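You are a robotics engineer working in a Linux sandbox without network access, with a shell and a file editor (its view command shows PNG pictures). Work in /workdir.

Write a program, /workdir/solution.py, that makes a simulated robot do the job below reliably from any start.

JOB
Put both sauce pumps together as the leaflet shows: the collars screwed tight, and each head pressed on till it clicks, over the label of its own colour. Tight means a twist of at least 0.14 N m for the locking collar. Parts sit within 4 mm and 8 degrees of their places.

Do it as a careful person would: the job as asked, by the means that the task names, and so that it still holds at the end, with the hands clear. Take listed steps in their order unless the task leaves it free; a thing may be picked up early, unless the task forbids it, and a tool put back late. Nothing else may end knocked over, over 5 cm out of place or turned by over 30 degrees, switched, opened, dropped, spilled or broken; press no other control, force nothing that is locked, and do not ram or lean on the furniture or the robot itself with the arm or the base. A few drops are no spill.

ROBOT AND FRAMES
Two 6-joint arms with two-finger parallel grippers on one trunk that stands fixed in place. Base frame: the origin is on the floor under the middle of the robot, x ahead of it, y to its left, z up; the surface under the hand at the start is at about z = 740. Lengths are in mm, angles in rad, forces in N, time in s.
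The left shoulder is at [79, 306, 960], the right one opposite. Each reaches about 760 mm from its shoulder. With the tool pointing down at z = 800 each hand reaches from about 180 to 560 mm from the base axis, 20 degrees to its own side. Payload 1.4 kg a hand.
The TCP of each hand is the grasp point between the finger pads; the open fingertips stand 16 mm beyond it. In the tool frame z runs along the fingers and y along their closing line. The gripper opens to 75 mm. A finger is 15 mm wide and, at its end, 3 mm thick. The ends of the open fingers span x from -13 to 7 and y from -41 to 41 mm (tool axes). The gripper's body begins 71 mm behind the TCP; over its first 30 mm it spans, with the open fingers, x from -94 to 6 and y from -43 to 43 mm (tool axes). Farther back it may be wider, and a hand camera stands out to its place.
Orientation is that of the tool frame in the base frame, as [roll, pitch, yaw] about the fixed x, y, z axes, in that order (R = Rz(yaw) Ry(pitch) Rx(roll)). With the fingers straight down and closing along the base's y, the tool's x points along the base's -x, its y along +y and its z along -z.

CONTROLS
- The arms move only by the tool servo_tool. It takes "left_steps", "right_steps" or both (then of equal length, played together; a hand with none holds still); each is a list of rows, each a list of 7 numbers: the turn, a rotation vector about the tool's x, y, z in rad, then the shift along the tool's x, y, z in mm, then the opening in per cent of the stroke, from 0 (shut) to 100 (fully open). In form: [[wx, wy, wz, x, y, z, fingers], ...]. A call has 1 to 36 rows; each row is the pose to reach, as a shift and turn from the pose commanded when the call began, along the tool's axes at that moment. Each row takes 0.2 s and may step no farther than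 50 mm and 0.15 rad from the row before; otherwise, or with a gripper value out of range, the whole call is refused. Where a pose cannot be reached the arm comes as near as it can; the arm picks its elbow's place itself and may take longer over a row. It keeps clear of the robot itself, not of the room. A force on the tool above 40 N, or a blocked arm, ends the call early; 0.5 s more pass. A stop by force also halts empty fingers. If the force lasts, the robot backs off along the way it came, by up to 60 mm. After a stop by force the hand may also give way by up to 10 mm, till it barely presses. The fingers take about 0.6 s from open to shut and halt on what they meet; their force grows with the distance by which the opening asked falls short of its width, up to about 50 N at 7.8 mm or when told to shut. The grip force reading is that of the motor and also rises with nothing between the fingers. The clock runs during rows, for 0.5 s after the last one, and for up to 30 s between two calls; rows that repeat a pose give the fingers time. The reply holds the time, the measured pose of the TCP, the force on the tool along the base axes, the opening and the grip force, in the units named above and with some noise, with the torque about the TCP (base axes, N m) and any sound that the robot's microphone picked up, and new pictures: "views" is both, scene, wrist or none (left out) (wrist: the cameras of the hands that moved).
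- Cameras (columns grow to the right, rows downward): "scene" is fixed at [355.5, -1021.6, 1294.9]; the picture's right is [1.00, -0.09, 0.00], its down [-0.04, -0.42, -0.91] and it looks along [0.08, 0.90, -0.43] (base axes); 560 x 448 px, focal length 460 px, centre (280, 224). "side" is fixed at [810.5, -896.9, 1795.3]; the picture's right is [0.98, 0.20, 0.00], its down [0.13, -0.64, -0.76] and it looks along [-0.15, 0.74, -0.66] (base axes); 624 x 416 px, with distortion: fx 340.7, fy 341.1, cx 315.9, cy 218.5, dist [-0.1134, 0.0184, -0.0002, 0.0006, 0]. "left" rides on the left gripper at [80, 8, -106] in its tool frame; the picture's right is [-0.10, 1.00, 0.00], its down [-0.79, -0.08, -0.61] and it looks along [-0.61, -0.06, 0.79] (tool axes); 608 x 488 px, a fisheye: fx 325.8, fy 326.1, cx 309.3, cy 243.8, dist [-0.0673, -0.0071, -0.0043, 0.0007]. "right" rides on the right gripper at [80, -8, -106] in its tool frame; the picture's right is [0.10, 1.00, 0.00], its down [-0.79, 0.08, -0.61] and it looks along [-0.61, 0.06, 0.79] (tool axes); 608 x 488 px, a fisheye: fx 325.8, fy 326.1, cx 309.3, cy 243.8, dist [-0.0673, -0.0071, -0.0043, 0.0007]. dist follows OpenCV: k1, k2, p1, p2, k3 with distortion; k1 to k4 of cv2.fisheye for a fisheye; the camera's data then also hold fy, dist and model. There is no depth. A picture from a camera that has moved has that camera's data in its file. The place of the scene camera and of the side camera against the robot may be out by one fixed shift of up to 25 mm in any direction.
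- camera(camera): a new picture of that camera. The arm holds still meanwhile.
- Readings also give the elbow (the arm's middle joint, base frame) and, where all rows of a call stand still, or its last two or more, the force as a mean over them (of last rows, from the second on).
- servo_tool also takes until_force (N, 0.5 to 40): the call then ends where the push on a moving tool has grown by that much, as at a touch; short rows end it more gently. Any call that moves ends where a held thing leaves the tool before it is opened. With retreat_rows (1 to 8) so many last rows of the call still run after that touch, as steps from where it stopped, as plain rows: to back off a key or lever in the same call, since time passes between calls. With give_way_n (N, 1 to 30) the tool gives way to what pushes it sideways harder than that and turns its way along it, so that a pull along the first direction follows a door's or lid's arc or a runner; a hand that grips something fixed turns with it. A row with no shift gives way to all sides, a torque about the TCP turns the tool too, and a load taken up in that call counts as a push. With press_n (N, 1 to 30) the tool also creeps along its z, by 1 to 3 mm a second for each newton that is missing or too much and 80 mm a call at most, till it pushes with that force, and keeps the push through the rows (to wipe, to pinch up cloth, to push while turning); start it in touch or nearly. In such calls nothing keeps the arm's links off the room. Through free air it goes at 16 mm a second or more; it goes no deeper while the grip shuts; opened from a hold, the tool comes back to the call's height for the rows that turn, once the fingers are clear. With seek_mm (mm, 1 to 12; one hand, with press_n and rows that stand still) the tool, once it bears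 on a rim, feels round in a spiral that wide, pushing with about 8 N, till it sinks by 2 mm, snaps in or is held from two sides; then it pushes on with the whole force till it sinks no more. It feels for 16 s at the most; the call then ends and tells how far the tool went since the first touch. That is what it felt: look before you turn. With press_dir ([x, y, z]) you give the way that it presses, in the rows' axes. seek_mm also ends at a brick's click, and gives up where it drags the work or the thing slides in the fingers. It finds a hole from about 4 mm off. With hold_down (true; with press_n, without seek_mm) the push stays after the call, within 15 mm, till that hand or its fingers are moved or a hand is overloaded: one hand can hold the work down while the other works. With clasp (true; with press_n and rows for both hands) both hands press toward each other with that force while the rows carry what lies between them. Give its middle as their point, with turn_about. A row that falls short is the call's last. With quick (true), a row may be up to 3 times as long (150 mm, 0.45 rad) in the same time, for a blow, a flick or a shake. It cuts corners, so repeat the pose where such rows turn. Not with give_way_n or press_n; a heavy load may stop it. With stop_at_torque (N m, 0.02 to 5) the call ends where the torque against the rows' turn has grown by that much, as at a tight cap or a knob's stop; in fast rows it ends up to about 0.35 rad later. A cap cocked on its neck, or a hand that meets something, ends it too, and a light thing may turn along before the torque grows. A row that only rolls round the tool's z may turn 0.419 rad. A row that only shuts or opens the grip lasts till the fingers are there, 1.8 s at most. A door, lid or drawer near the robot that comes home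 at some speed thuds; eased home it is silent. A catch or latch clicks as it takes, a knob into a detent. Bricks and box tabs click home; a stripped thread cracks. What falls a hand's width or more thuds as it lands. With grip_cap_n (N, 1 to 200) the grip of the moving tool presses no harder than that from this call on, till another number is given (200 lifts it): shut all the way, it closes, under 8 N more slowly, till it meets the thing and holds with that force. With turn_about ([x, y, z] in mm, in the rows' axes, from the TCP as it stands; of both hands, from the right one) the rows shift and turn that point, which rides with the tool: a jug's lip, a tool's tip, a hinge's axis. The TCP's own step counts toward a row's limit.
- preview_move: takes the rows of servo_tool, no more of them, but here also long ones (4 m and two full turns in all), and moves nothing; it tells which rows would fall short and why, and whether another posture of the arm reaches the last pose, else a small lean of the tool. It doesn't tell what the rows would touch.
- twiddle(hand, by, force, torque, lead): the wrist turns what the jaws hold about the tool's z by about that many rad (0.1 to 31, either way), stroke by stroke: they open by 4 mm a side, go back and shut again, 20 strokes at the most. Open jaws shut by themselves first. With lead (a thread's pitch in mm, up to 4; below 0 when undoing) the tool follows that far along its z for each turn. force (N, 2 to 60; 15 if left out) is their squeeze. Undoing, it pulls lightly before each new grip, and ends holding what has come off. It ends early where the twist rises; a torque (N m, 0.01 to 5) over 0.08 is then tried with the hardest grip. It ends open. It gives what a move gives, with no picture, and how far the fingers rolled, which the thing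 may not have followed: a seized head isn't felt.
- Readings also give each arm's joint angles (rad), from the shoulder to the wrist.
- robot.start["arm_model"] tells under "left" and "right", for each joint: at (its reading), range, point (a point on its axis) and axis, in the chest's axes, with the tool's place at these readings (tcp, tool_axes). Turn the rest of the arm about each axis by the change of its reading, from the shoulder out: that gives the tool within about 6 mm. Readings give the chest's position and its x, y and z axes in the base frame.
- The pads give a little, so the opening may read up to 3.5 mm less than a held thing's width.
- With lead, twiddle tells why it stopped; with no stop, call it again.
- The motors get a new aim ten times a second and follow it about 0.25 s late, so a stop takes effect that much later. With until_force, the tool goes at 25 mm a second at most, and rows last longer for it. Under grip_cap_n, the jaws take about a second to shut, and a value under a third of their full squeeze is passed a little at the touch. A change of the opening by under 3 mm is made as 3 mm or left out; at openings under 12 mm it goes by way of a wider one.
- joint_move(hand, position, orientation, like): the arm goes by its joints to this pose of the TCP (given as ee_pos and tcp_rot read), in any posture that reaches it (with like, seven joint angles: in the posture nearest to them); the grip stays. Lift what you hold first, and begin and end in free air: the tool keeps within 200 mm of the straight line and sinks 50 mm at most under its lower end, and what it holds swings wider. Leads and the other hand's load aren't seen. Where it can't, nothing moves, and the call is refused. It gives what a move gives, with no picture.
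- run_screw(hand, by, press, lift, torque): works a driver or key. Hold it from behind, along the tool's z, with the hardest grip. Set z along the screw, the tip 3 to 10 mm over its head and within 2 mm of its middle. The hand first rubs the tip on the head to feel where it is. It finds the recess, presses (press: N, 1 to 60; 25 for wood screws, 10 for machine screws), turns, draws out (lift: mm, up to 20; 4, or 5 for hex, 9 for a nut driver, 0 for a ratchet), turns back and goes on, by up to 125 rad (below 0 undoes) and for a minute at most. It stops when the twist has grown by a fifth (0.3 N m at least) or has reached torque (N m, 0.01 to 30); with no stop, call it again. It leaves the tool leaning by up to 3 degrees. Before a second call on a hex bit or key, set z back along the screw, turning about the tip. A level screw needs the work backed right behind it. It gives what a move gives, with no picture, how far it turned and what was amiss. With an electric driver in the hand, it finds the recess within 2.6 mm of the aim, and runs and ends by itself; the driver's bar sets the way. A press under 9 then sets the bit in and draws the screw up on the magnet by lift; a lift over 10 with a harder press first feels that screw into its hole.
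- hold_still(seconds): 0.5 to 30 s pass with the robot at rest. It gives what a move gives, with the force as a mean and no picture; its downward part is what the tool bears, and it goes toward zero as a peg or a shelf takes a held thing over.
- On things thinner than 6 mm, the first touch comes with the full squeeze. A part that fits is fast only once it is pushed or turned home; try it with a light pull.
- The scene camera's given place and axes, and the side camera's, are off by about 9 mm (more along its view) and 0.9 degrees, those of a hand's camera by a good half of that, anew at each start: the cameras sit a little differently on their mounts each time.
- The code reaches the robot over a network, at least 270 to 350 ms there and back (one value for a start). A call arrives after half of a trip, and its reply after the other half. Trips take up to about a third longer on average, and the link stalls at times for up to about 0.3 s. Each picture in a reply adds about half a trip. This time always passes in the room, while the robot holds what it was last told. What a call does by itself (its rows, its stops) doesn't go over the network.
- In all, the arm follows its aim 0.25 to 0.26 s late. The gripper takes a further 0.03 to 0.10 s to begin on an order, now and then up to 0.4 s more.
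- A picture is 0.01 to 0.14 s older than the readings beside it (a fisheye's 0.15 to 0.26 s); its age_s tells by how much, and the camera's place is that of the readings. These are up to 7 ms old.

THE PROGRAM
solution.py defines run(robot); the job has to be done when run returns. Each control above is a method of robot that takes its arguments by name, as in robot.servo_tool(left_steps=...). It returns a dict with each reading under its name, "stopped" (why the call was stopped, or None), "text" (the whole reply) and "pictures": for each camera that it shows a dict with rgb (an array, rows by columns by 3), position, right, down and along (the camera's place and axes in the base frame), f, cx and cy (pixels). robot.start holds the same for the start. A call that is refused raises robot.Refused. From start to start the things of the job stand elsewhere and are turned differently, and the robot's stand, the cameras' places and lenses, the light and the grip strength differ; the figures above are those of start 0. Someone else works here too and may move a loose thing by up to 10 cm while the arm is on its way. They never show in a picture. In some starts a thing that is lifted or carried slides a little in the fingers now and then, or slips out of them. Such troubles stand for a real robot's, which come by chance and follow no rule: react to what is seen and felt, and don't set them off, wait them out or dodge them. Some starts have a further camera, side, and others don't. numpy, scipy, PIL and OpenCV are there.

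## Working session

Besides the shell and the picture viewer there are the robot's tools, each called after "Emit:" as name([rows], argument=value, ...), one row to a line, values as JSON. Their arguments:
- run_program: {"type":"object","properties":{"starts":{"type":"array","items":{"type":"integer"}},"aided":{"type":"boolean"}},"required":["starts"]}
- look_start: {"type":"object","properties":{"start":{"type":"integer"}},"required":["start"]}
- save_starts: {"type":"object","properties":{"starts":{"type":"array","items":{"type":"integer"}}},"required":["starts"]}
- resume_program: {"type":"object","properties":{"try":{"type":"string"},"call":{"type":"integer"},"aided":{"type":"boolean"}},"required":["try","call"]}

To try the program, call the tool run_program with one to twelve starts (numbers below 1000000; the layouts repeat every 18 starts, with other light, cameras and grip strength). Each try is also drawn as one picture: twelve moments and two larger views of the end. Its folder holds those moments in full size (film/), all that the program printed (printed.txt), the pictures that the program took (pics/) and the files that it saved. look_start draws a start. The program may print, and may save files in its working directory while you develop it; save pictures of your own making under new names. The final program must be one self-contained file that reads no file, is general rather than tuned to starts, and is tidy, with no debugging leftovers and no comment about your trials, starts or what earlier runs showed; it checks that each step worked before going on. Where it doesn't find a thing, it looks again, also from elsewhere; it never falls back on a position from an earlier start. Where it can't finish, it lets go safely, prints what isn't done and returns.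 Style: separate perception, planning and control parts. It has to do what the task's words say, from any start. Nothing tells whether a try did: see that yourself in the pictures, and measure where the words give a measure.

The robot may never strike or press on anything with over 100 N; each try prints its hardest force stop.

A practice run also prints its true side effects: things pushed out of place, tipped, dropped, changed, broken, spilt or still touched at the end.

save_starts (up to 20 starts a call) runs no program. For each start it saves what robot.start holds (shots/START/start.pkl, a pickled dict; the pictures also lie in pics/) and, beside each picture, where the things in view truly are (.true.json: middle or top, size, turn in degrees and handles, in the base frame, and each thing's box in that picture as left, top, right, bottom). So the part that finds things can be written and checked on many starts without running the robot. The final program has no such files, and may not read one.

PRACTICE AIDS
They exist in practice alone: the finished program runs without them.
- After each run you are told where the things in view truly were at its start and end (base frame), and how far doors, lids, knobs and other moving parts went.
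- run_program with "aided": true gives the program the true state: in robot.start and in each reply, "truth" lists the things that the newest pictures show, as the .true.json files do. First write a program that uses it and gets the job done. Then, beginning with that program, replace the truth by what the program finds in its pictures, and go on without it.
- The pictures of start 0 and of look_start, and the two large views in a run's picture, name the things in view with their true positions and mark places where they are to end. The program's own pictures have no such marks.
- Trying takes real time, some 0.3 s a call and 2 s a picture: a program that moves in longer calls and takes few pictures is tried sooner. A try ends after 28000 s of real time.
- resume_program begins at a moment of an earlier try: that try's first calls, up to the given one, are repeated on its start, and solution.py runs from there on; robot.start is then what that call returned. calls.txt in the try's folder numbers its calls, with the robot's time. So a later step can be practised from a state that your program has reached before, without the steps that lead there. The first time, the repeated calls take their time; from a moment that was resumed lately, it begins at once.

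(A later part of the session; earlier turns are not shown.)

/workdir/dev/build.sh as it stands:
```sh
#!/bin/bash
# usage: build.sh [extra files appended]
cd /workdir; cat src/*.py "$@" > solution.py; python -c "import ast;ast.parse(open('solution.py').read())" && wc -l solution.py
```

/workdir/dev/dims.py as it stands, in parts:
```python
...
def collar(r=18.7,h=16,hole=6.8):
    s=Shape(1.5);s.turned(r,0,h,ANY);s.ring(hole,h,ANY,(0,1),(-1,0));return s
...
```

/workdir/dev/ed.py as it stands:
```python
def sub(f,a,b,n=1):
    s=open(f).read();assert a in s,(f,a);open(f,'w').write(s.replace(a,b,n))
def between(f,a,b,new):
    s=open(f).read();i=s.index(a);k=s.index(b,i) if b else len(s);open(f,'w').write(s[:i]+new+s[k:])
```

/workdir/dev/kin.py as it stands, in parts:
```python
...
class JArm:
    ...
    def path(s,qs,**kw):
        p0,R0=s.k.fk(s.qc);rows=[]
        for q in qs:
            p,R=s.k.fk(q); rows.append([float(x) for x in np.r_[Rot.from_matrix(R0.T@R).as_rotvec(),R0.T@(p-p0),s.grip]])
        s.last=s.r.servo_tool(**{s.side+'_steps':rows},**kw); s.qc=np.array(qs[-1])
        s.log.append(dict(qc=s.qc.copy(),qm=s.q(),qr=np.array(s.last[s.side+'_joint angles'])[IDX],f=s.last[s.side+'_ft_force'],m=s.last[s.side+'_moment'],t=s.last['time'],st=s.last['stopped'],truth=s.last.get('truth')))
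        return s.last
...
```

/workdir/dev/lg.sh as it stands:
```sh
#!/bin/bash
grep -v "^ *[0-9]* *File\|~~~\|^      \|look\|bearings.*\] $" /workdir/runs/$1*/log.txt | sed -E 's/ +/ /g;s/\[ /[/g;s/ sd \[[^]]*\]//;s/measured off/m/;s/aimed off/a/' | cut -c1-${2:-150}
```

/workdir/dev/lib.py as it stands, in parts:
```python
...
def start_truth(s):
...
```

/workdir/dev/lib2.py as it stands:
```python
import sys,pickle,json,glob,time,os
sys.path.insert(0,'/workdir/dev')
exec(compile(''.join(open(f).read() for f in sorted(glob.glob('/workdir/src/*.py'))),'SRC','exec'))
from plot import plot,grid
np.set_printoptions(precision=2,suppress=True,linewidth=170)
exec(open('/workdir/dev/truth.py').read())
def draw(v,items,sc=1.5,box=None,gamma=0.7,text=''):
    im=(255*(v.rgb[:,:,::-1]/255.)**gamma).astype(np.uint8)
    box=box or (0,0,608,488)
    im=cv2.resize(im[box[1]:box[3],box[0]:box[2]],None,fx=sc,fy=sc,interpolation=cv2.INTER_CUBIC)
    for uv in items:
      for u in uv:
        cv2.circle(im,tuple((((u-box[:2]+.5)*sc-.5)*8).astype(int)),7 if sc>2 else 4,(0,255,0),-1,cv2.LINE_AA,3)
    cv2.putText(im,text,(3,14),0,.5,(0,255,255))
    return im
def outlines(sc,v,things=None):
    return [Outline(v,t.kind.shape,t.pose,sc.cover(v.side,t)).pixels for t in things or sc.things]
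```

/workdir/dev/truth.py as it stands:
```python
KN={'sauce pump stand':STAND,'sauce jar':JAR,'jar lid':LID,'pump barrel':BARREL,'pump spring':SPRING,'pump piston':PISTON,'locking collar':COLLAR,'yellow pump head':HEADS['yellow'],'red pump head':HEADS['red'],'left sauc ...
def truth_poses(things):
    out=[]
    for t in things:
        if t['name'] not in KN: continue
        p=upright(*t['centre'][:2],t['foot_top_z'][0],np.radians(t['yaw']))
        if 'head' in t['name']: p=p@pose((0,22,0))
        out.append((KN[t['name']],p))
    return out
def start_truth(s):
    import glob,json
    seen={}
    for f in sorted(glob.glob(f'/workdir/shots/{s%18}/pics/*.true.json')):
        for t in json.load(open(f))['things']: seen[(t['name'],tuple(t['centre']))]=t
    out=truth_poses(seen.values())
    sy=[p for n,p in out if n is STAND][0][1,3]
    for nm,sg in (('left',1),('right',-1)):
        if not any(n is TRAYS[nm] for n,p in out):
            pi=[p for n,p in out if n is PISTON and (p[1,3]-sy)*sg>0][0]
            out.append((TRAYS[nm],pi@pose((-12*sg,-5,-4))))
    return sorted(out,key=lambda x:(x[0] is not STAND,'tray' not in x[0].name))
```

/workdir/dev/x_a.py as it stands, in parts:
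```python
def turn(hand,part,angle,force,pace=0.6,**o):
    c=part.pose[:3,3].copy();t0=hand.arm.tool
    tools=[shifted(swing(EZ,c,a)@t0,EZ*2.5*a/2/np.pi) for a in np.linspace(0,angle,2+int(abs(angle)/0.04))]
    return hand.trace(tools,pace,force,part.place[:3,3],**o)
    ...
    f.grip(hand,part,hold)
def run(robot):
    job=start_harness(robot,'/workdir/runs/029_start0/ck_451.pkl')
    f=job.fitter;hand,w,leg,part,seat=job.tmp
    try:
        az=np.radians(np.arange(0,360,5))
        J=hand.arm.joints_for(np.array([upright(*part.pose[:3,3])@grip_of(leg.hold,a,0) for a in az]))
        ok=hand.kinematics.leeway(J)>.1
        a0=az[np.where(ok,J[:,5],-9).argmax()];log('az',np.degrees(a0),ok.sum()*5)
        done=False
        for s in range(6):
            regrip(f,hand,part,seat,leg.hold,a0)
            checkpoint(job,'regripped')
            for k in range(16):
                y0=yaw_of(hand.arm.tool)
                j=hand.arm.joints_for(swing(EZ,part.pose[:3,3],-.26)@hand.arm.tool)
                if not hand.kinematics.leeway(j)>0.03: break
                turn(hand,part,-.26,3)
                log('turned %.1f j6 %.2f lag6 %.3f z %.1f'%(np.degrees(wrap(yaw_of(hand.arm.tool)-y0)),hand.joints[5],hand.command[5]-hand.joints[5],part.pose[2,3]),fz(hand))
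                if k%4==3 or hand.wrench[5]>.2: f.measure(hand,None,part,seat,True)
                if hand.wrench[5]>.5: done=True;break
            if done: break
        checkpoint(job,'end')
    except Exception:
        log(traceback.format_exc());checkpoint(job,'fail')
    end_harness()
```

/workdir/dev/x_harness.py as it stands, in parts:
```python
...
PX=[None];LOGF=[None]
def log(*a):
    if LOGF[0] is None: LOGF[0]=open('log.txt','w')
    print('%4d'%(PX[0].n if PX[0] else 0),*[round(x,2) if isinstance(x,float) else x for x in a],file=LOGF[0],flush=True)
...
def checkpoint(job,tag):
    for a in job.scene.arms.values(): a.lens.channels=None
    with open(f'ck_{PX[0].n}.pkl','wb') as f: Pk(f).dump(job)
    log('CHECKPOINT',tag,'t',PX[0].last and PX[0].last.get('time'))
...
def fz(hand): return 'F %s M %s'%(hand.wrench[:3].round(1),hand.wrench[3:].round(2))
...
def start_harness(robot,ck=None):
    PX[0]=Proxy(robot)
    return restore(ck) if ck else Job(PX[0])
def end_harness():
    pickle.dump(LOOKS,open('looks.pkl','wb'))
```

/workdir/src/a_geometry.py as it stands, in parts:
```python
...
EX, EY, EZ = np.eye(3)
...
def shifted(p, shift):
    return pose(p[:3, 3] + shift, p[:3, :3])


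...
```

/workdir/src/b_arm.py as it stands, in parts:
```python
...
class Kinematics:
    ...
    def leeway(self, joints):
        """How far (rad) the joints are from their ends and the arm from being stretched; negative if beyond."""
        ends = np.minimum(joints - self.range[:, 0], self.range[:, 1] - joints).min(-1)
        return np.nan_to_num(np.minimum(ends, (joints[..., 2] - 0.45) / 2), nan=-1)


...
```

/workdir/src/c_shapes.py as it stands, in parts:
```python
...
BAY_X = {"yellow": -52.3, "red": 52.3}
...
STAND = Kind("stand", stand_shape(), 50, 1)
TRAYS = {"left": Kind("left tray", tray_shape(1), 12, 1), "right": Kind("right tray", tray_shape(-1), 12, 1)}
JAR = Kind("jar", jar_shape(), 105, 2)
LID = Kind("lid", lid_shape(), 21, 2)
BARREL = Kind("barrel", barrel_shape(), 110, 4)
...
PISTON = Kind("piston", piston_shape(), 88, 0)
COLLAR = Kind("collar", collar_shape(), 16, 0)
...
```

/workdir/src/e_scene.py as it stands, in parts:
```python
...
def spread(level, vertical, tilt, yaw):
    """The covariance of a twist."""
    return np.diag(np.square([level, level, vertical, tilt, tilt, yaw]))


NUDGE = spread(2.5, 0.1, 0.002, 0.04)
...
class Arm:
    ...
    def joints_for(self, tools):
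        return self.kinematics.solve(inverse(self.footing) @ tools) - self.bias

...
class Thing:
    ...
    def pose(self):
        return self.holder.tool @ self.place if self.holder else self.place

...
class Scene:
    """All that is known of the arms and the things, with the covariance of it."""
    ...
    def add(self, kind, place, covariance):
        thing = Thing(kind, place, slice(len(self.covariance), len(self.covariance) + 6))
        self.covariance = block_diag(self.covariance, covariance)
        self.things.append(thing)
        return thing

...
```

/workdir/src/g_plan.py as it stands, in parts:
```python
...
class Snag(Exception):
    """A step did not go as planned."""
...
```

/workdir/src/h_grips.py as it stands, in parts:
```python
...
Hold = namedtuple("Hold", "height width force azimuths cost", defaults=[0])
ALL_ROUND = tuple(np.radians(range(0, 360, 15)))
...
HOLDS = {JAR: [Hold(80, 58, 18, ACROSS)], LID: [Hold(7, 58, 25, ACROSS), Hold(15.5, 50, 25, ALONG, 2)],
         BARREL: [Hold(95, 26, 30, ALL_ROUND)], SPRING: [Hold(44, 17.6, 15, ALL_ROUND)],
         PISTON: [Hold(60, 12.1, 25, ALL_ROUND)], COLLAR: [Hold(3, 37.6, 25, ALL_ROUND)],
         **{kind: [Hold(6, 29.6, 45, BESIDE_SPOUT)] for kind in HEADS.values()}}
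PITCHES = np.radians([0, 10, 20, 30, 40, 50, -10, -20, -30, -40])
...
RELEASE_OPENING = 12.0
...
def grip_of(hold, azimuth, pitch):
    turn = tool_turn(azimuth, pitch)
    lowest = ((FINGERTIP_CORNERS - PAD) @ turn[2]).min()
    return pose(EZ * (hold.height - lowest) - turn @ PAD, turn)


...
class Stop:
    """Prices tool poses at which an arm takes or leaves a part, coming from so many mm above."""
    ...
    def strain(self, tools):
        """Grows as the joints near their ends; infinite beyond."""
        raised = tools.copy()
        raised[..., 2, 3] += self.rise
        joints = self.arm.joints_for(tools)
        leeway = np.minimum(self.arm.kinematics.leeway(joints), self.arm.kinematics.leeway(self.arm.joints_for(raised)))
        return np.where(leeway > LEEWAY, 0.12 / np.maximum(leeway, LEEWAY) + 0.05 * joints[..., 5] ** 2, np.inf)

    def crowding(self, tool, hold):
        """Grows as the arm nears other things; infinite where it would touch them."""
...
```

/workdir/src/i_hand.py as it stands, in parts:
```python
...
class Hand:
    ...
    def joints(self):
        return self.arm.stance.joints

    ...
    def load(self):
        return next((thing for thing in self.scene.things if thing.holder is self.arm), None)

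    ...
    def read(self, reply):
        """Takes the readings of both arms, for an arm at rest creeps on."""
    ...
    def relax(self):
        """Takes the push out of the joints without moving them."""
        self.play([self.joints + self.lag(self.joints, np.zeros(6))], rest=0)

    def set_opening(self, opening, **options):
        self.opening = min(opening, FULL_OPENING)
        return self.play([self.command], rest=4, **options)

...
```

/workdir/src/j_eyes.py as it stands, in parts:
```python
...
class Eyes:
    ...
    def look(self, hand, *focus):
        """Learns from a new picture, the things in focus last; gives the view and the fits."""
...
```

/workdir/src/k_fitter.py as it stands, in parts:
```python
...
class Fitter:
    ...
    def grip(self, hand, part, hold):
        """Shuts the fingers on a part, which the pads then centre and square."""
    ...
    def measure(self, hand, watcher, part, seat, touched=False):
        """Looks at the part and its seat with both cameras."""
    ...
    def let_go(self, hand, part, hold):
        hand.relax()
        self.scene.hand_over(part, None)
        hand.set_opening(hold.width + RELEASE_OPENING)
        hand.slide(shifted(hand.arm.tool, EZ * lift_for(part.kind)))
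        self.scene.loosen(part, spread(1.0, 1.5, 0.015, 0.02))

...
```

Emit:
resume_program(try="029_start0", call=451, aided=true)

```text
start 0: the program ran to its end; ended at 1448 s after 136 calls; force stops 0; side effects: pumps collar mustard is still touched; picture: runs/030_start0/film.png
truly, at the start (base frame, mm): sauce pump stand middle [361.0, -27.0, 765.0], turned -18.0 degrees; sauce jar middle [498.0, 384.0, 796.0], turned -98.0 degrees; jar lid middle [350.0, 403.0, 754.0], turned -98.0 degrees; pump barrel middle [502.0, 300.0, 799.0], turned -98.0 degrees; pump spring middle [453.0, 233.0, 774.0], turned -98.0 degrees; pump piston middle [408.0, 313.0, 788.0], turned -98.0 degrees; sauce jar middle [506.0, -378.0, 796.0], turned 88.0 degrees; jar lid middle [336.0, -351.0, 754.0], turned 16.0 degrees; pump barrel middle [299.0, -495.0, 795.0], turned 175.0 degrees; pump spring middle [463.0, -240.0, 774.0], turned -90.0 degrees; pump piston middle [408.0, -313.0, 788.0], turned -90.0 degrees; locking collar middle [364.0, 250.0, 752.0], turned -8.0 degrees; yellow pump head middle [384.0, -502.0, 754.0], turned 60.0 degrees; locking collar middle [373.0, -245.0, 752.0], turned 0.0 degrees; red pump head middle [295.0, 310.0, 758.0], turned -98.0 degrees; left sauce pump tray middle [405.0, 326.0, 749.0], turned -98.0 degrees
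truly, at the end (base frame, mm): sauce pump stand middle [361.0, -27.0, 765.0], turned -18.0 degrees; sauce jar middle [312.0, -11.0, 798.0], turned 160.0 degrees; jar lid middle [312.0, -11.0, 855.0], turned 158.0 degrees; pump barrel middle [311.0, -10.0, 834.0], turned -116.0 degrees; pump piston middle [311.0, -11.0, 889.0], turned -156.0 degrees; sauce jar middle [411.0, -45.0, 798.0], turned 161.0 degrees; jar lid middle [411.0, -45.0, 855.0], turned 161.0 degrees; pump barrel middle [410.0, -45.0, 834.0], turned -109.0 degrees; pump piston middle [410.0, -45.0, 889.0], turned -49.0 degrees; locking collar middle [311.0, -11.0, 885.0], turned -108.0 degrees; yellow pump head middle [384.0, -502.0, 754.0], turned 60.0 degrees; locking collar middle [373.0, -245.0, 752.0], turned 0.0 degrees; red pump head middle [295.0, 310.0, 758.0], turned -98.0 degrees; right sauce pump tray middle [403.0, -325.0, 749.0], turned -90.0 degrees; left sauce pump tray middle [405.0, 325.0, 749.0], turned -98.0 degrees
```

```bash
cd /workdir && dev/lg.sh 030 160 | sed -E 's/supp z.*\|//' | head -90
```

```text
 451 az 65.0 235
 457 gripped 37.3 24.1 place [-1.9 -0. 18.5] F [2.3 -3.2 1. ] M [0. -0.03 0.02]
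 457 CHECKPOINT regripped t 1093.2
 458 turned 47.9 j6 1.67 lag6 -0.020 z 883.5 F [-2.9 1. 3.1] M [0.09 0.01 0.08]
 459 turned 74.8 j6 1.42 lag6 -0.019 z 883.4 F [-2. 1.9 2.7] M [0.11 0.03 0.07]
 460 turned 129.4 j6 1.17 lag6 -0.017 z 883.0 F [-2.1 2.9 2.5] M [0.04 -0.08 0.04]
 461 turned 27.4 j6 0.94 lag6 -0.019 z 882.9 F [-0.4 0.4 1.3] M [0. -0.08 0.04]
 462 m [-0.8 -0.9 -36.8] rot [-0.6 0.1 -167.4]  col [311 -12 890] y89 t0 pis [311 -11 889] y-153 t1
 463 turned 17.5 j6 0.70 lag6 -0.016 z 882.8 F [-2.4 2.1 2.7] M [0.03 -0.14 0.06]
 464 turned -43.5 j6 0.47 lag6 -0.017 z 882.6 F [-2.3 2.7 2.7] M [-0.1 -0.08 0.08]
 465 turned -10.1 j6 0.24 lag6 -0.014 z 882.7 F [-3.2 3.3 3.5] M [-0.12 -0.06 0.04]
 466 turned -48.8 j6 0.01 lag6 -0.015 z 882.5 F [-1.8 2.1 2.6] M [-0.1 0.01 0.05]
 467 m [-0.4 -0.1 -36.7] rot [0.2 -1.3 134.5]  col [311 -12 890] y30 t0 pis [311 -11 889] y-153 t1
 468 turned -40.6 j6 -0.23 lag6 -0.012 z 883.1 F [2.9 -3.9 3.9] M [0.08 0.05 0.04]
 469 turned -43.7 j6 -0.46 lag6 -0.017 z 882.7 F [2.5 -3.2 3. ] M [0.1 0.04 0.04]
 470 turned -20.4 j6 -0.69 lag6 -0.014 z 882.6 F [2.4 -3.2 3.4] M [0.04 0. 0.04]
 471 turned -34.8 j6 -0.92 lag6 -0.019 z 882.4 F [0.7 -1.8 2. ] M [0.1 0. 0.08]
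 472 m [0.7 -0.1 -37.2] rot [-0.4 -0.7 76.3]  col [310 -12 890] y-28 t0 pis [310 -11 889] y-153 t1
 473 turned -25.9 j6 -1.16 lag6 -0.018 z 882.4 F [2.1 -2.9 3.1] M [0.11 0.03 0.03]
 474 turned 2.8 j6 -1.41 lag6 -0.016 z 882.3 F [2.5 -1.7 3.7] M [0.11 0.04 0.06]
 475 turned -10.2 j6 -1.66 lag6 -0.020 z 882.2 F [1.4 -1.9 3.4] M [0.12 0.07 0.04]
 476 turned 0.8 j6 -1.92 lag6 -0.019 z 882.2 F [1.6 -1.9 2.7] M [0.13 0.01 0.06]
 477 m [1.1 -0.9 -37.5] rot [-0.3 -0.8 18.6]  col [310 -11 889] y-85 t1 pis [310 -11 889] y-154 t1
 487 gripped 36.3 25.1 place [-2. -0. 19.9] F [0.7 -0.5 -0.3] M [0.04 0.03 0. ]
 487 CHECKPOINT regripped t 1177.4
 488 turned 47.8 j6 1.65 lag6 -0.018 z 880.8 F [-1.5 1.7 2. ] M [-0.04 0.01 0.02]
 489 turned 61.5 j6 1.40 lag6 -0.016 z 880.6 F [-2.8 1.7 1.9] M [0.07 0. 0.04]
 490 turned 15.2 j6 1.16 lag6 -0.022 z 880.5 F [-2.3 0.9 3.1] M [0.07 -0.03 0.06]
 491 turned -9.6 j6 0.92 lag6 -0.020 z 880.4 F [-3.2 2.8 2.5] M [0.03 -0.13 0.08]
 492 m [0.5 -0.9 -39.7] rot [-0.4 0.4 -37.5]  col [310 -11 889] y-142 t0 pis [310 -11 889] y-154 t1
 493 turned -7.1 j6 0.69 lag6 -0.015 z 879.7 F [-1.7 1.9 2.1] M [0.03 -0.11 0.09]
 494 turned -8.1 j6 0.46 lag6 -0.021 z 879.9 F [0. 0.6 4.1] M [0.03 -0.16 0.07]
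 495 turned -1.0 j6 0.23 lag6 -0.017 z 879.9 F [-2.4 3. 2.5] M [0.03 -0.12 0.08]
 496 turned -22.1 j6 0.00 lag6 -0.015 z 879.7 F [-1.3 2.9 2.6] M [-0.05 -0.14 0.04]
 497 m [0. -1.1 -39.3] rot [-0.1 0.7 -95.5]  col [311 -11 889] y160 t1 pis [311 -11 889] y-154 t1
 498 turned -46.2 j6 -0.23 lag6 -0.017 z 880.7 F [2.1 -3.3 2.3] M [0.07 -0.06 0.02]
 499 turned -97.7 j6 -0.45 lag6 -0.020 z 880.4 F [0.3 -1.9 2.9] M [0.05 0.01 0.08]
 500 turned -33.7 j6 -0.68 lag6 -0.015 z 880.3 F [2.8 -2.9 3.9] M [0.12 0.01 0.09]
 501 turned -14.1 j6 -0.91 lag6 -0.020 z 880.1 F [0.6 -1.9 2.6] M [0.07 -0.02 0.04]
 502 m [0.5 -0.5 -39.1] rot [0.7 0.4 -153.3]  col [311 -11 888] y102 t0 pis [311 -11 889] y-154 t1
 503 turned -27.6 j6 -1.15 lag6 -0.019 z 880.5 F [1.9 -2.3 3.6] M [0.1 0.01 0.04]
 504 turned -30.3 j6 -1.40 lag6 -0.014 z 880.3 F [1.4 -2.4 3.2] M [0.14 -0.02 0.09]
 505 turned -4.9 j6 -1.65 lag6 -0.022 z 880.0 F [0.9 -1.7 4.2] M [0.1 -0.04 0.02]
 506 turned 7.6 j6 -1.91 lag6 -0.018 z 880.0 F [1.1 -1.8 3.2] M [0.11 -0.03 0.03]
 507 m [0.5 -0.9 -39.2] rot [-0.6 -0.2 149.1]  col [311 -11 888] y44 t0 pis [311 -11 889] y-154 t1
 516 gripped 37.0 25.0 place [-0.5 0. 19.3] F [1.6 -0.5 0.4] M [0. -0.01 0.02]
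 516 CHECKPOINT regripped t 1257.4
 517 turned 47.2 j6 1.65 lag6 -0.021 z 880.1 F [-2. 2.6 1.9] M [-0.05 -0.04 0.04]
 518 turned 54.6 j6 1.39 lag6 -0.010 z 880.0 F [-2.4 1.2 2.4] M [-0.02 -0.12 0.05]
 519 turned 14.3 j6 1.15 lag6 -0.021 z 879.8 F [-1.4 1.1 2.7] M [-0.02 0. 0.02]
 520 turned 1.3 j6 0.92 lag6 -0.017 z 879.7 F [-2.3 2.6 2.7] M [-0.11 -0.07 0.07]
 521 m [-0. -0.4 -40.3] rot [0.9 -0. 92.4]  col [311 -11 888] y-14 t1 pis [311 -11 889] y-154 t1
 522 turned -1.1 j6 0.68 lag6 -0.016 z 879.5 F [-1.7 2.1 1.7] M [-0.09 -0.02 0.07]
 523 turned 29.6 j6 0.45 lag6 -0.020 z 879.5 F [-1.4 1.6 2.6] M [-0.06 -0.02 0.04]
 524 turned -4.7 j6 0.23 lag6 -0.019 z 879.5 F [-2. 2.3 1.5] M [-0.04 -0.14 0.03]
 525 turned -6.3 j6 0.00 lag6 -0.017 z 879.5 F [-1.7 2.2 2.2] M [-0.01 -0.12 0.03]
 526 m [-0.5 -0.1 -39.6] rot [0.7 -0.4 34.9]  col [311 -11 887] y-71 t0 pis [311 -11 889] y-154 t0
 527 turned -10.6 j6 -0.23 lag6 -0.016 z 880.1 F [1.8 -2.6 3.7] M [-0.03 -0.08 0.07]
 528 turned -50.1 j6 -0.46 lag6 -0.016 z 879.9 F [2.3 -3.4 3.9] M [0.1 -0.06 0.05]
 529 turned -72.8 j6 -0.69 lag6 -0.015 z 879.6 F [1.5 -3.6 2.8] M [0.1 0.01 0.07]
 530 turned -57.6 j6 -0.92 lag6 -0.017 z 879.5 F [2.5 -3.4 3.4] M [0.13 0.03 0.01]
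 531 m [0.8 0.1 -39.7] rot [0.1 -0.6 -23.4]  col [311 -11 887] y-129 t1 pis [311 -11 889] y-154 t1
 532 turned -26.9 j6 -1.16 lag6 -0.021 z 879.7 F [1.2 -2.6 2.8] M [0.12 0.03 0.07]
 533 turned -10.9 j6 -1.41 lag6 -0.009 z 879.7 F [1.4 -2.2 3.8] M [0.16 0.02 0.04]
 534 turned -8.4 j6 -1.67 lag6 -0.019 z 879.6 F [1.1 -1.4 2.8] M [0.1 -0.01 0.02]
 535 turned 15.6 j6 -1.93 lag6 -0.017 z 879.4 F [0.1 -2.3 3.9] M [0.12 0. 0.04]
 536 m [1. -1.2 -39.9] rot [-0.3 -1. -81.5]  col [311 -11 887] y172 t1 pis [311 -10 889] y-154 t1
 546 gripped 37.3 24.3 place [-2.3 -0. 19.3] F [1.7 -1.2 -0.4] M [0.04 0.03 -0.04]
 546 CHECKPOINT regripped t 1341.0
 547 turned 132.5 j6 1.65 lag6 -0.012 z 877.5 F [-1.9 1.4 2.4] M [0.03 -0.04 0.05]
 548 turned 3.2 j6 1.40 lag6 -0.019 z 877.3 F [-0.9 1.3 3. ] M [-0.01 -0.12 0.07]
 549 turned 4.4 j6 1.16 lag6 -0.020 z 877.1 F [-1.6 0.6 2.5] M [0. -0.07 0.06]
 550 turned 2.3 j6 0.92 lag6 -0.018 z 876.9 F [-2.2 2.6 3.5] M [0.04 -0.07 0.07]
 551 m [-0. -0.4 -41.5] rot [-0.1 0.5 -138.1]  col [311 -11 886] y118 t0 pis [311 -11 889] y-154 t0
 552 turned -30.6 j6 0.69 lag6 -0.020 z 877.7 F [-2.1 2.2 3.7] M [-0.05 -0.02 0.03]
 553 turned -9.4 j6 0.47 lag6 -0.023 z 877.6 F [-1.2 1.1 1.6] M [-0.04 0.04 0.05]
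 554 turned 7.8 j6 0.24 lag6 -0.015 z 877.3 F [-2.6 2.9 2. ] M [-0.02 -0.07 0.08]
 555 turned -6.5 j6 0.01 lag6 -0.020 z 877.3 F [-0.7 2.2 2.7] M [-0.06 -0.03 0.07]
 556 m [-0.3 -0. -41. ] rot [0.2 -1.2 164.5]  col [311 -11 886] y61 t0 pis [311 -11 889] y-154 t0
 557 turned -25.5 j6 -0.22 lag6 -0.018 z 878.2 F [2.3 -2.6 3.8] M [-0.02 0.02 0.04]
 558 turned -24.5 j6 -0.44 lag6 -0.019 z 878.0 F [1.8 -2. 3. ] M [0.02 -0.03 0.06]
 559 turned -24.1 j6 -0.67 lag6 -0.018 z 877.8 F [1.3 -1.9 2.2] M [0. 0.01 0.05]
 560 turned -19.8 j6 -0.90 lag6 -0.021 z 877.7 F [1.4 -3.2 3.1] M [0.06 0.06 0.03]
 561 m [0.7 0.1 -41.5] rot [-0.6 -1.1 107.4]  col [311 -11 886] y3 t0 pis [311 -10 889] y-154 t0
 562 turned -35.5 j6 -1.14 lag6 -0.020 z 877.6 F [1.2 -1.6 3.5] M [0.1 0.03 0.1 ]
 563 turned -27.1 j6 -1.39 lag6 -0.014 z 877.6 F [1.1 -2.2 4.1] M [0.12 0.05 0.05]
 564 turned -14.0 j6 -1.65 lag6 -0.012 z 877.5 F [1. -3.1 3.5] M [0.17 0. 0.06]
 565 turned -8.9 j6 -1.91 lag6 -0.016 z 877.5 F [0.5 -0.6 1.3] M [0.12 -0.01 0.05]
 566 m [0.9 -0.9 -41.6] rot [-0.8 -0.3 49.3]  col [311 -10 886] y-55 t1 pis [310 -10 889] y-154 t1
 575 gripped 36.3 24.9 place [-0.9 0. 18.6] F [0.4 -1.1 -0.6] M [0.03 0. 0.02]
```

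```bash
cd /workdir && dev/lg.sh 030 160 | sed -E 's/supp z.*\|//' | tail -n +90
```

```text
 575 gripped 36.3 24.9 place [-0.9 0. 18.6] F [0.4 -1.1 -0.6] M [0.03 0. 0.02]
 575 CHECKPOINT regripped t 1421.0
 576 turned 51.7 j6 1.65 lag6 -0.019 z 876.5 F [-2.1 2.3 3.5] M [0.05 -0.05 0.06]
 577 turned 89.0 j6 1.40 lag6 -0.019 z 876.5 F [-2.6 1.3 2.4] M [0.04 -0.16 0.11]
 578 turned 6.1 j6 1.17 lag6 -0.036 z 876.6 F [-2.6 -0.3 3.1] M [-0.03 -0.06 0.24]
 579 m [-0.8 -0.6 -42.1] rot [0.5 0.9 7.8]  col [311 -10 885] y-97 t1 pis [311 -10 889] y-155 t1
 580 turned 6.9 j6 0.98 lag6 -0.062 z 877.6 F [-3.7 2.8 4.1] M [-0.12 -0.09 0.51]
 581 m [-1.1 -0.2 -42. ] rot [0.4 1.1 -3.2]  col [312 -11 885] y-108 t1 pis [312 -10 889] y-156 t1
 582 turned -3.5 j6 0.79 lag6 -0.064 z 877.0 F [-2.2 2.1 3. ] M [-0.08 0.02 0.45]
 583 m [-0.1 -0.2 -43.1] rot [0.6 1.4 -14.5]  col [312 -11 885] y-108 t1 pis [312 -11 889] y-156 t1
 584 turned -4.0 j6 0.58 lag6 -0.040 z 876.5 F [-0.9 0.9 2.2] M [-0.07 -0.01 0.24]
 585 m [0.3 -0.5 -43.4] rot [1. 1.2 -27.8]  col [311 -11 885] y-108 t1 pis [311 -11 889] y-155 t0
 586 turned 0.2 j6 0.40 lag6 -0.065 z 876.8 F [-2.7 2.4 2.8] M [-0.1 0.06 0.55]
 587 m [1.6 -1.3 -44.6] rot [0.9 1.3 -44.8]  col [311 -11 885] y-108 t1 pis [311 -11 889] y-156 t0
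 587 CHECKPOINT end t 1448.0
```

```bash
cd /workdir && python - <<'EOF'
s=open('dev/x_a.py').read()
s=s[:s.index('def run(')]+'''def run(robot):
    job=start_harness(robot,'/workdir/runs/030_start0/ck_587.pkl')
    f=job.fitter;hand,w,leg,part,seat=job.tmp
    try:
        hand.relax();log(fz(hand));f.measure(hand,None,part,seat,True)
        log([ (t['name'],t['yaw']) for t in PX[0].truth if 'yaw' in t and np.linalg.norm(np.array(t.get('centre',[0,0,0]))[:2]-part.pose[:2,3])<9])
        for cap in (10,15,20,30,40,50,200):
            hand.set_opening(0,grip_cap_n=cap)
            for k in range(3):
                turn(hand,part,-.11,1)
                log('cap',cap,PX[0].last['left_grasp_force'],'lag6 %.3f'%(hand.command[5]-hand.joints[5]),fz(hand))
            f.measure(hand,None,part,seat,True)
        hand.relax();f.let_go(hand,part,leg.hold);f.measure(hand,None,part,seat,True)
    except Exception:
        log(traceback.format_exc());checkpoint(job,'fail')
    end_harness()
'''
open('dev/x_a.py','w').write(s)
EOF
dev/build.sh dev/x_harness.py dev/x_a.py
```

```text
2224 solution.py
```

Emit:
resume_program(try="030_start0", call=587, aided=true)

```text
start 0: the program ran to its end; ended at 1470 s after 12 calls; force stops 0; side effects: pumps collar mustard is still touched; picture: runs/031_start0/film.png
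truly, at the start (base frame, mm): sauce pump stand middle [361.0, -27.0, 765.0], turned -18.0 degrees; sauce jar middle [498.0, 384.0, 796.0], turned -98.0 degrees; jar lid middle [350.0, 403.0, 754.0], turned -98.0 degrees; pump barrel middle [502.0, 300.0, 799.0], turned -98.0 degrees; pump spring middle [453.0, 233.0, 774.0], turned -98.0 degrees; pump piston middle [408.0, 313.0, 788.0], turned -98.0 degrees; sauce jar middle [506.0, -378.0, 796.0], turned 88.0 degrees; jar lid middle [336.0, -351.0, 754.0], turned 16.0 degrees; pump barrel middle [299.0, -495.0, 795.0], turned 175.0 degrees; pump spring middle [463.0, -240.0, 774.0], turned -90.0 degrees; pump piston middle [408.0, -313.0, 788.0], turned -90.0 degrees; locking collar middle [364.0, 250.0, 752.0], turned -8.0 degrees; yellow pump head middle [384.0, -502.0, 754.0], turned 60.0 degrees; locking collar middle [373.0, -245.0, 752.0], turned 0.0 degrees; red pump head middle [295.0, 310.0, 758.0], turned -98.0 degrees; left sauce pump tray middle [405.0, 326.0, 749.0], turned -98.0 degrees
truly, at the end (base frame, mm): sauce pump stand middle [361.0, -27.0, 765.0], turned -18.0 degrees; sauce jar middle [311.0, -10.0, 800.0], turned 162.0 degrees; jar lid middle [309.0, -9.0, 856.0], turned 160.0 degrees; pump barrel middle [309.0, -8.0, 835.0], turned -110.0 degrees; pump piston middle [307.0, -7.0, 890.0], turned -150.0 degrees; sauce jar middle [411.0, -45.0, 798.0], turned 161.0 degrees; jar lid middle [411.0, -45.0, 855.0], turned 161.0 degrees; pump barrel middle [410.0, -45.0, 834.0], turned -109.0 degrees; pump piston middle [410.0, -45.0, 889.0], turned -49.0 degrees; locking collar middle [307.0, -7.0, 886.0], turned -102.0 degrees; yellow pump head middle [384.0, -502.0, 754.0], turned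 60.0 degrees; locking collar middle [373.0, -245.0, 752.0], turned 0.0 degrees; red pump head middle [295.0, 310.0, 758.0], turned -98.0 degrees; right sauce pump tray middle [403.0, -325.0, 749.0], turned -90.0 degrees; left sauce pump tray middle [405.0, 325.0, 749.0], turned -98.0 degrees
```

```bash
cd /workdir && dev/lg.sh 031 200 | sed -E 's/supp z.*\|//' | head -90
```

```text
 588 F [-0.4 2.1 0.7] M [-0.1 0. 0.2]
 589 m [1.3 -0.9 -44.4] rot [0.9 0.7 -44.7]  col [311 -11 885] y-108 t1 pis [311 -11 889] y-155 t1
 589 [('sauce jar', 160.0), ('jar lid', 158.0), ('pump barrel', -115.0), ('pump piston', -155.0), ('locking collar', -108.0)]
 591 cap 10 12.7 lag6 -0.048 F [-2. 2.1 -0.5] M [-0.07 0.04 0.34]
 592 cap 10 9.5 lag6 -0.037 F [-1.3 1.1 0.4] M [-0.05 0.05 0.24]
 593 cap 10 6.5 lag6 -0.029 F [-1.8 0.6 1.5] M [-0.06 0.08 0.13]
 594 m [4.1 -3.9 -44.3] rot [0.8 0.5 -57.9]  col [311 -10 885] y-107 t0 pis [311 -10 889] y-155 t0
 596 cap 15 11.4 lag6 -0.035 F [-2.2 3.1 0.3] M [-0.05 0.09 0.25]
 597 cap 15 11.6 lag6 -0.033 F [-0.9 1.1 -2.1] M [0.02 0.05 0.24]
 598 cap 15 1.3 lag6 -0.013 F [0.1 0.4 -0.7] M [0.01 0.02 0.03]
 599 ! servo_tool stopped in row 1 (left hand): the held thing left the tool; the commanded pose is now the measured one ['stopped in row 1 (left hand): the held thing left the tool; the commanded pos
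 599 Traceback (most recent call last):
 f.measure(hand,None,part,seat,True)
 r=f(self,*a,**k)
 r=f(self,*a,**k)
 view = hand.picture()
 reply = self.play([], views="wrist")
 raise Snag(f"the {self.side} arm stopped: {reply['stopped'] or 'out of reach'}")
<run_path>.Snag: the left arm stopped: stopped in row 1 (left hand): the held thing left the tool; the commanded pose is now the measured one

 599 CHECKPOINT fail t 1469.4
```

```bash
cd /workdir && python - <<'EOF'
s=open('dev/x_a.py').read()
s=s[:s.index('def run(')]+'''def run(robot):
    job=start_harness(robot,'/workdir/runs/030_start0/ck_575.pkl')
    f=job.fitter;hand,w,leg,part,seat=job.tmp
    def yaws():
        f.eyes.look(hand,part)
        return [ (t['name'].split()[-1][:3],t['yaw'],t['tilt']) for t in PX[0].truth if 'yaw' in t and np.linalg.norm(np.array(t.get('centre',[0,0,0]))[:2]-part.pose[:2,3])<9]
    try:
        hand.set_opening(0,grip_cap_n=200)
        turn(hand,part,-.35,2)
        for k in range(16):
            turn(hand,part,-.08,1)
            log(PX[0].last['left_grasp_force'],'j6 %.3f lag6 %.3f'%(hand.joints[5],hand.command[5]-hand.joints[5]),fz(hand),yaws())
    except Exception:
        log(traceback.format_exc());checkpoint(job,'fail')
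    end_harness()
'''
open('dev/x_a.py','w').write(s)
EOF
dev/build.sh dev/x_harness.py dev/x_a.py
```

```text
2223 solution.py
```

Emit:
resume_program(try="030_start0", call=575, aided=true)

```text
start 0: the program ran to its end; ended at 1476 s after 34 calls; force stops 0; side effects: pumps collar mustard is still touched; picture: runs/032_start0/film.png
truly, at the start (base frame, mm): sauce pump stand middle [361.0, -27.0, 765.0], turned -18.0 degrees; sauce jar middle [498.0, 384.0, 796.0], turned -98.0 degrees; jar lid middle [350.0, 403.0, 754.0], turned -98.0 degrees; pump barrel middle [502.0, 300.0, 799.0], turned -98.0 degrees; pump spring middle [453.0, 233.0, 774.0], turned -98.0 degrees; pump piston middle [408.0, 313.0, 788.0], turned -98.0 degrees; sauce jar middle [506.0, -378.0, 796.0], turned 88.0 degrees; jar lid middle [336.0, -351.0, 754.0], turned 16.0 degrees; pump barrel middle [299.0, -495.0, 795.0], turned 175.0 degrees; pump spring middle [463.0, -240.0, 774.0], turned -90.0 degrees; pump piston middle [408.0, -313.0, 788.0], turned -90.0 degrees; locking collar middle [364.0, 250.0, 752.0], turned -8.0 degrees; yellow pump head middle [384.0, -502.0, 754.0], turned 60.0 degrees; locking collar middle [373.0, -245.0, 752.0], turned 0.0 degrees; red pump head middle [295.0, 310.0, 758.0], turned -98.0 degrees; left sauce pump tray middle [405.0, 326.0, 749.0], turned -98.0 degrees
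truly, at the end (base frame, mm): sauce pump stand middle [361.0, -27.0, 765.0], turned -18.0 degrees; sauce jar middle [312.0, -11.0, 799.0], turned 160.0 degrees; jar lid middle [312.0, -11.0, 856.0], turned 158.0 degrees; pump barrel middle [311.0, -9.0, 837.0], turned -116.0 degrees; pump piston middle [315.0, -14.0, 892.0], turned -156.0 degrees; sauce jar middle [411.0, -45.0, 798.0], turned 161.0 degrees; jar lid middle [411.0, -45.0, 855.0], turned 161.0 degrees; pump barrel middle [410.0, -45.0, 834.0], turned -109.0 degrees; pump piston middle [410.0, -45.0, 889.0], turned -49.0 degrees; locking collar middle [315.0, -13.0, 888.0], turned -109.0 degrees; yellow pump head middle [384.0, -502.0, 754.0], turned 60.0 degrees; locking collar middle [373.0, -245.0, 752.0], turned 0.0 degrees; red pump head middle [295.0, 310.0, 758.0], turned -98.0 degrees; right sauce pump tray middle [403.0, -325.0, 749.0], turned -90.0 degrees; left sauce pump tray middle [405.0, 325.0, 749.0], turned -98.0 degrees
```

```bash
cd /workdir && dev/lg.sh 032 200 | sed -E "s/supp z.*\|//;s/[()',]//g" | head -90
```

```text
 579 49.5 j6 1.482 lag6 -0.017 F [-3.3 2. 1.1] M [-0.01 -0.12 0.07] [jar 160.0 0 lid 159.0 0 bar -114.0 0 col -79.0 0]
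 581 48.9 j6 1.417 lag6 -0.024 F [-3.1 2.3 0.8] M [0.01 -0.08 0.07] [bar -114.0 1 col -83.0 1]
 583 48.9 j6 1.351 lag6 -0.024 F [-2.4 0.7 0.4] M [0. -0.06 0.13] [jar 160.0 0 lid 159.0 0 bar -114.0 1 pis -154.0 1 col -86.0 1]
 585 48.9 j6 1.291 lag6 -0.028 F [-3.2 2.4 0.2] M [0.01 -0.1 0.14] [jar 160.0 0 lid 159.0 0 col -90.0 1]
 587 49.1 j6 1.237 lag6 -0.034 F [-2.8 2.2 -1.4] M [0.03 -0.08 0.21] [jar 160.0 0 lid 159.0 0 bar -114.0 1 pis -154.0 1 col -93.0 1]
 589 48.7 j6 1.181 lag6 -0.033 F [-2.2 2.4 0.1] M [-0.03 -0.07 0.21] [jar 160.0 0 lid 158.0 0 bar -115.0 1 col -96.0 1]
 591 48.6 j6 1.130 lag6 -0.036 F [-1.8 2.9 0.8] M [-0.13 -0.01 0.26] [jar 160.0 0 lid 158.0 0 bar -115.0 2 pis -155.0 2 col -99.0 2]
 593 48.9 j6 1.084 lag6 -0.039 F [-1.3 3.3 0.1] M [-0.12 -0.03 0.27] [jar 160.0 0 lid 158.0 0 bar -115.0 2 pis -155.0 2 col -102.0 2]
 595 49.3 j6 1.037 lag6 -0.039 F [-3. 4. 0.2] M [-0.12 -0.04 0.27] [jar 160.0 0 lid 158.0 0 bar -115.0 2 pis -155.0 2 col -105.0 2]
 597 49.1 j6 0.992 lag6 -0.040 F [-2.2 2.6 -0.2] M [-0.12 0. 0.27] [jar 160.0 0 lid 158.0 0 bar -115.0 3 pis -155.0 3 col -107.0 3]
 599 49.4 j6 0.978 lag6 -0.070 F [-2.7 4.1 0.5] M [-0.11 -0.06 0.6 ] [jar 160.0 0 lid 158.0 0 bar -116.0 3 pis -156.0 3 col -108.0 3]
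 601 48.7 j6 0.974 lag6 -0.079 F [-3.2 2.9 1.2] M [-0.14 -0.06 0.7 ] [jar 160.0 0 lid 158.0 1 bar -116.0 4 pis -156.0 4 col -108.0 4]
 603 49.1 j6 0.972 lag6 -0.080 F [-2.8 3.7 0.6] M [-0.14 -0.06 0.69] [jar 160.0 0 lid 158.0 1 bar -116.0 5 pis -156.0 4 col -108.0 5]
 605 48.9 j6 0.972 lag6 -0.081 F [-1.8 3.9 0.4] M [-0.15 -0.05 0.73] [jar 160.0 0 lid 158.0 1 pis -156.0 5 col -109.0 5]
 607 48.9 j6 0.972 lag6 -0.081 F [-3.1 3.8 0.6] M [-0.15 -0.09 0.74] [jar 160.0 0 lid 158.0 1]
 609 49.2 j6 0.969 lag6 -0.078 F [-2.9 4.1 -0.2] M [-0.11 -0.02 0.61] [jar 160.0 0 lid 158.0 1 pis -156.0 7 col -109.0 7]
```

```bash
cd /workdir; for d in runs/011_start* runs/027_start0 runs/030_start0; do echo $d $(stat -c %y $d/solution.py | cut -c12-19) $(ls -tr $d/pics | head -1 | xargs -I{} stat -c %y $d/pics/{} | cut -c12-19) $(stat -c %y $d/film.png | cut -c12-19) $(tail -1 $d/calls.txt | cut -c1-60); done; nproc; free -g | head -2
```

```text
runs/011_start0 05:48:08 00:00:00 00:00:00 36 71.2 s servo_tool
runs/011_start1 05:48:45 00:00:00 00:00:00 36 72.1 s servo_tool
runs/011_start2 05:48:09 00:00:00 00:00:00 36 72.9 s servo_tool
runs/011_start3 05:48:08 00:00:00 00:00:00 36 74.8 s servo_tool
runs/011_start4 05:48:28 00:00:00 00:00:00 36 73.0 s servo_tool
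runs/011_start5 05:48:29 00:00:00 00:00:00 36 70.5 s servo_tool
runs/011_start6 05:48:26 00:00:00 00:00:00 36 70.3 s servo_tool
runs/011_start7 05:48:08 00:00:00 00:00:00 36 76.2 s servo_tool
runs/011_start8 05:48:29 00:00:00 00:00:00 36 73.8 s servo_tool
runs/027_start0 10:14:25 00:00:00 00:00:00 406 964.5 s servo_tool
runs/030_start0 11:40:06 00:00:00 00:00:00 587 1448.0 s servo_tool
2
               total        used        free      shared  buff/cache   available
Mem:               3           0           3           0           0           3
```

```bash
cd /workdir && cat dev/ed.py && python - <<'EOF'
import sys;sys.path.insert(0,'dev')
s=open('src/h_grips.py').read()
s=s.replace("COLLAR: [Hold(3, 37.6, 25, ALL_ROUND)]","COLLAR: [Hold(3, 37.6, 30, ALL_ROUND)]")
s+='''

# The grip with which an arm begins to turn a collar, and how far it can go on clockwise.
Stroke = namedtuple("Stroke", "arm grip sweep merit")


def plan_stroke(scene, collar, stack):
    """The longest stroke that either arm can give a collar in one hold."""
    hold, step = HOLDS[COLLAR][0], np.pi / 18
    foot, best = pose(collar.pose[:3, 3]), None
    for pitch, arm in itertools.product(sorted(PITCHES, key=abs), scene.arms.values()):
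        grips = np.array([grip_of(hold, -step * k, pitch) for k in range(36)])
        postures = arm.joints_for(foot @ grips)
        usable = np.minimum(*map(arm.kinematics.leeway, (postures, arm.joints_for(shifted(foot, EZ * 45) @ grips)))) > 0.1
        if best is None or usable.sum() * step - 3 * abs(pitch) > best.merit:
            stop = Stop(scene, arm, collar, 0, RELEASE_OPENING, stack)
            usable[usable] = [stop.crowding(foot @ grip, hold) < 3 for grip in grips[usable]]
            usable &= np.abs(np.roll(postures, -1, 0) - postures).max(1) < 0.6
            lengths = [np.r_[np.roll(usable, -k), False].argmin() for k in range(36)]
            sweep = (max(lengths) - 1) * step
            if sweep > 0.4 and (best is None or sweep - 3 * abs(pitch) > best.merit):
                best = Stroke(arm, grips[np.argmax(lengths)], sweep, sweep - 3 * abs(pitch))
    if best is None:
        raise Snag("no arm can turn the collar")
    return best
'''
open('src/h_grips.py','w').write(s)
EOF
cat dev/t23.py | head -40; cat dev/lib3.py
```

```text
def sub(f,a,b,n=1):
    s=open(f).read();assert a in s,(f,a);open(f,'w').write(s.replace(a,b,n))
def between(f,a,b,new):
    s=open(f).read();i=s.index(a);k=s.index(b,i) if b else len(s);open(f,'w').write(s[:i]+new+s[k:])
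exec(open('/workdir/dev/lib2.py').read())
print(np.degrees(BESIDE_SPOUT))
for s in map(int,sys.argv[1:]):
    d=pickle.load(open(f'shots/{s}/start.pkl','rb'));sc=Scene(d)
    for k,p in start_truth(s): sc.add(k,p,spread(1,.3,.003,.01))
    stand=sc.things[0];t0=time.time()
    bays={c:stand.pose@pose((x,0,0)) for c,x in BAY_X.items()}
    left_bay=max(bays,key=lambda c:bays[c][1,3])
    o=[]
    for kind,z,rise in ((JAR,3,62),(LID,102.2,20),(BARREL,36,95),(SPRING,106,55),(PISTON,99,62),(COLLAR,136,65),(None,176,28)):
        for c in bays:
            if kind: part=[t for t in sc.things if t.kind is kind and not hasattr(t,'done')];part=(max if (c==left_bay if os.environ.get('NEAR') else c=='red') else min)(part,key=lambda t:t.pose[1,3])
            else: part=[t for t in sc.things if t.kind is HEADS[c]][0]
            seat=bays[c]@pose((0,0,z))
            try:
                leg,direct=plan_leg(sc,part,seat,rise,[t for t in sc.things if getattr(t,'done',0)==c])
                o.append('%s%s%d:%.0f'%('' if direct else '*',leg.arm.side[0],round(np.degrees(np.arcsin(leg.grip[2,0])*-1)),leg.cost))
            except Snag as e: o.append('NONE')
            part.place=seat;part.done=c
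    print(s,' '.join(o),round(time.time()-t0))
exec(open('/workdir/dev/lib2.py').read())
exec(open('/workdir/dev/x_harness.py').read())
LOGF[0]=sys.stdout
class Dummy: start=None;Refused=Exception
PX[0]=Proxy(Dummy)
def setarm(hand,q,opening=None):
    hand.scene.take_stances({hand.side:Stance(q,np.zeros(6),hand.arm.stance.opening if opening is None else opening)});hand.command=q.copy()
```

```bash
cd /workdir && export OMP_NUM_THREADS=1 OPENBLAS_NUM_THREADS=1 && python - <<'EOF'
import sys;sys.path.insert(0,'dev')
from ed import *
sub('src/h_grips.py',"            usable &= np.abs(np.roll(postures, -1, 0) - postures).max(1) < 0.6\n","")
sub('src/h_grips.py',"""        postures = arm.joints_for(foot @ grips)
        usable = np.minimum(*map(arm.kinematics.leeway, (postures, arm.joints_for(shifted(foot, EZ * 45) @ grips)))) > 0.1
""","""        usable = arm.kinematics.leeway(arm.joints_for(foot @ grips)) > 0.1
""")
EOF
cat > dev/t31.py <<'EOF'
exec(open('/workdir/dev/lib2.py').read())
for s in map(int,sys.argv[1:]):
    d=pickle.load(open(f'shots/{s}/start.pkl','rb'));sc=Scene(d)
    for k,p in start_truth(s):
        if k in (STAND,*TRAYS.values()): sc.add(k,p,spread(1,.3,.003,.01))
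    stand=sc.things[0];t0=time.time();st={}
    for c,x in BAY_X.items():
        st[c]=[sc.add(k,stand.pose@pose((x,0,z)),NUDGE) for k,z in ((JAR,6),(LID,105),(BARREL,39),(PISTON,105),(COLLAR,143))]
    o=[]
    for c in st:
        r=plan_stroke(sc,st[c][-1],st[c][:-1]);p=pose(st[c][-1].pose[:3,3])
        o.append('%s p%d %d up%.2f'%(r.arm.side[0],round(-np.degrees(np.arcsin(-r.grip[2,0]*-1))),np.degrees(r.sweep),r.arm.kinematics.leeway(r.arm.joints_for(shifted(p@r.grip,EZ*60)))))
    print(s,o,round(time.time()-t0,1))
EOF
python dev/t31.py $(seq 0 17)
```

```text
0 ['l p0 220 up0.19', 'r p0 230 up0.11'] 0.2
1 ['l p0 220 up0.23', 'l p10 180 up-1.00'] 0.1
2 ['l p0 230 up0.10', 'l p10 169 up-1.00'] 0.1
3 ['l p0 230 up0.11', 'l p0 220 up0.15'] 0.1
4 ['l p10 220 up-0.07', 'l p0 230 up0.24'] 0.2
5 ['l p0 220 up0.25', 'l p10 220 up-0.11'] 0.1
6 ['l p0 220 up0.22', 'l p0 230 up0.16'] 0.1
7 ['l p0 230 up0.16', 'l p0 239 up0.20'] 0.1
8 ['l p0 220 up0.09', 'l p0 220 up0.25'] 0.1
9 ['l p0 220 up0.26', 'l p0 230 up0.23'] 0.1
10 ['l p0 220 up0.14', 'l p10 190 up-1.00'] 0.1
11 ['l p0 220 up0.09', 'l p0 230 up0.16'] 0.1
12 ['l p0 230 up0.15', 'l p0 230 up0.25'] 0.1
13 ['l p0 230 up0.19', 'l p0 230 up0.14'] 0.2
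14 ['l p0 230 up0.11', 'l p0 220 up0.25'] 0.2
15 ['l p0 220 up0.12', 'l p0 230 up0.18'] 0.2
16 ['l p0 230 up0.10', 'l p0 220 up0.23'] 0.1
17 ['l p0 230 up0.13', 'l p0 220 up0.22'] 0.1
```

```bash
cd /workdir && export OMP_NUM_THREADS=1 OPENBLAS_NUM_THREADS=1 && python - <<'EOF'
import sys;sys.path.insert(0,'dev')
from ed import *
between('src/h_grips.py',"# The grip with which an arm begins",None,'''# How an arm turns a collar: the pitch of its grip, the side from which it begins, and how far it goes on clockwise.
Stroke = namedtuple("Stroke", "arm pitch azimuth sweep merit")
OVER_PISTON = 65.0


def plan_stroke(scene, collar, stack):
    """The longest stroke that either arm can give a collar in one hold; the hand comes and goes at its middle."""
    hold, step = HOLDS[COLLAR][0], np.pi / 18
    foot, best = pose(collar.pose[:3, 3]), None
    for pitch, arm in itertools.product(sorted(PITCHES, key=abs), scene.arms.values()):
        tools = np.array([foot @ grip_of(hold, -step * k, pitch) for k in range(36)])
        usable = arm.kinematics.leeway(arm.joints_for(tools)) > 0.1
        if best is None or usable.sum() * step - 3 * abs(pitch) > best.merit:
            stop = Stop(scene, arm, collar, OVER_PISTON, RELEASE_OPENING, stack)
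            usable[usable] = [stop.crowding(tool, hold) < 3 for tool in tools[usable]]
            steps = np.array([np.r_[np.roll(usable, -k), False].argmin() - 1 for k in range(36)])
            first, sweep = steps.argmax(), steps.max() * step
            stroke = Stroke(arm, pitch, -step * first, sweep, sweep - 3 * abs(pitch))
            middle = foot @ grip_of(hold, stroke.azimuth - sweep / 2, pitch)
            if sweep > 0.4 and stop.strain(middle) < np.inf and (best is None or stroke.merit > best.merit):
                best = stroke
    if best is None:
        raise Snag("no arm can turn the collar")
    return best
''')
sub('dev/t31.py',"""o.append('%s p%d %d up%.2f'%(r.arm.side[0],round(-np.degrees(np.arcsin(-r.grip[2,0]*-1))),np.degrees(r.sweep),r.arm.kinematics.leeway(r.arm.joints_for(shifted(p@r.grip,EZ*60)))))""",
"""o.append('%s p%d %d'%(r.arm.side[0],round(np.degrees(r.pitch)),np.degrees(r.sweep)))""")
EOF
python dev/t31.py $(seq 0 17) | tr '\n' ' '
```

```text
0 ['r p0 220', 'r p10 210'] 0.2 1 ['l p0 220', 'l p20 169'] 0.2 2 ['l p10 220', 'l p20 169'] 0.2 3 ['l p10 220', 'l p10 220'] 0.2 4 ['l p10 220', 'l p0 230'] 0.2 5 ['l p0 220', 'l p10 220'] 0.1 6 ['l p0 220', 'r p0 220'] 0.2 7 ['l p0 230', 'l p0 239'] 0.1 8 ['l p10 220', 'l p0 220'] 0.2 9 ['l p0 220', 'l p0 230'] 0.1 10 ['l p10 220', 'l p20 169'] 0.2 11 ['l p10 220', 'l p0 230'] 0.2 12 ['l p0 230', 'l p0 230'] 0.1 13 ['l p0 230', 'l p10 220'] 0.2 14 ['l p10 220', 'l p0 220'] 0.2 15 ['l p10 220', 'l p0 230'] 0.2 16 ['l p10 220', 'l p0 220'] 0.2 17 ['l p0 230', 'l p0 220'] 0.1 
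```

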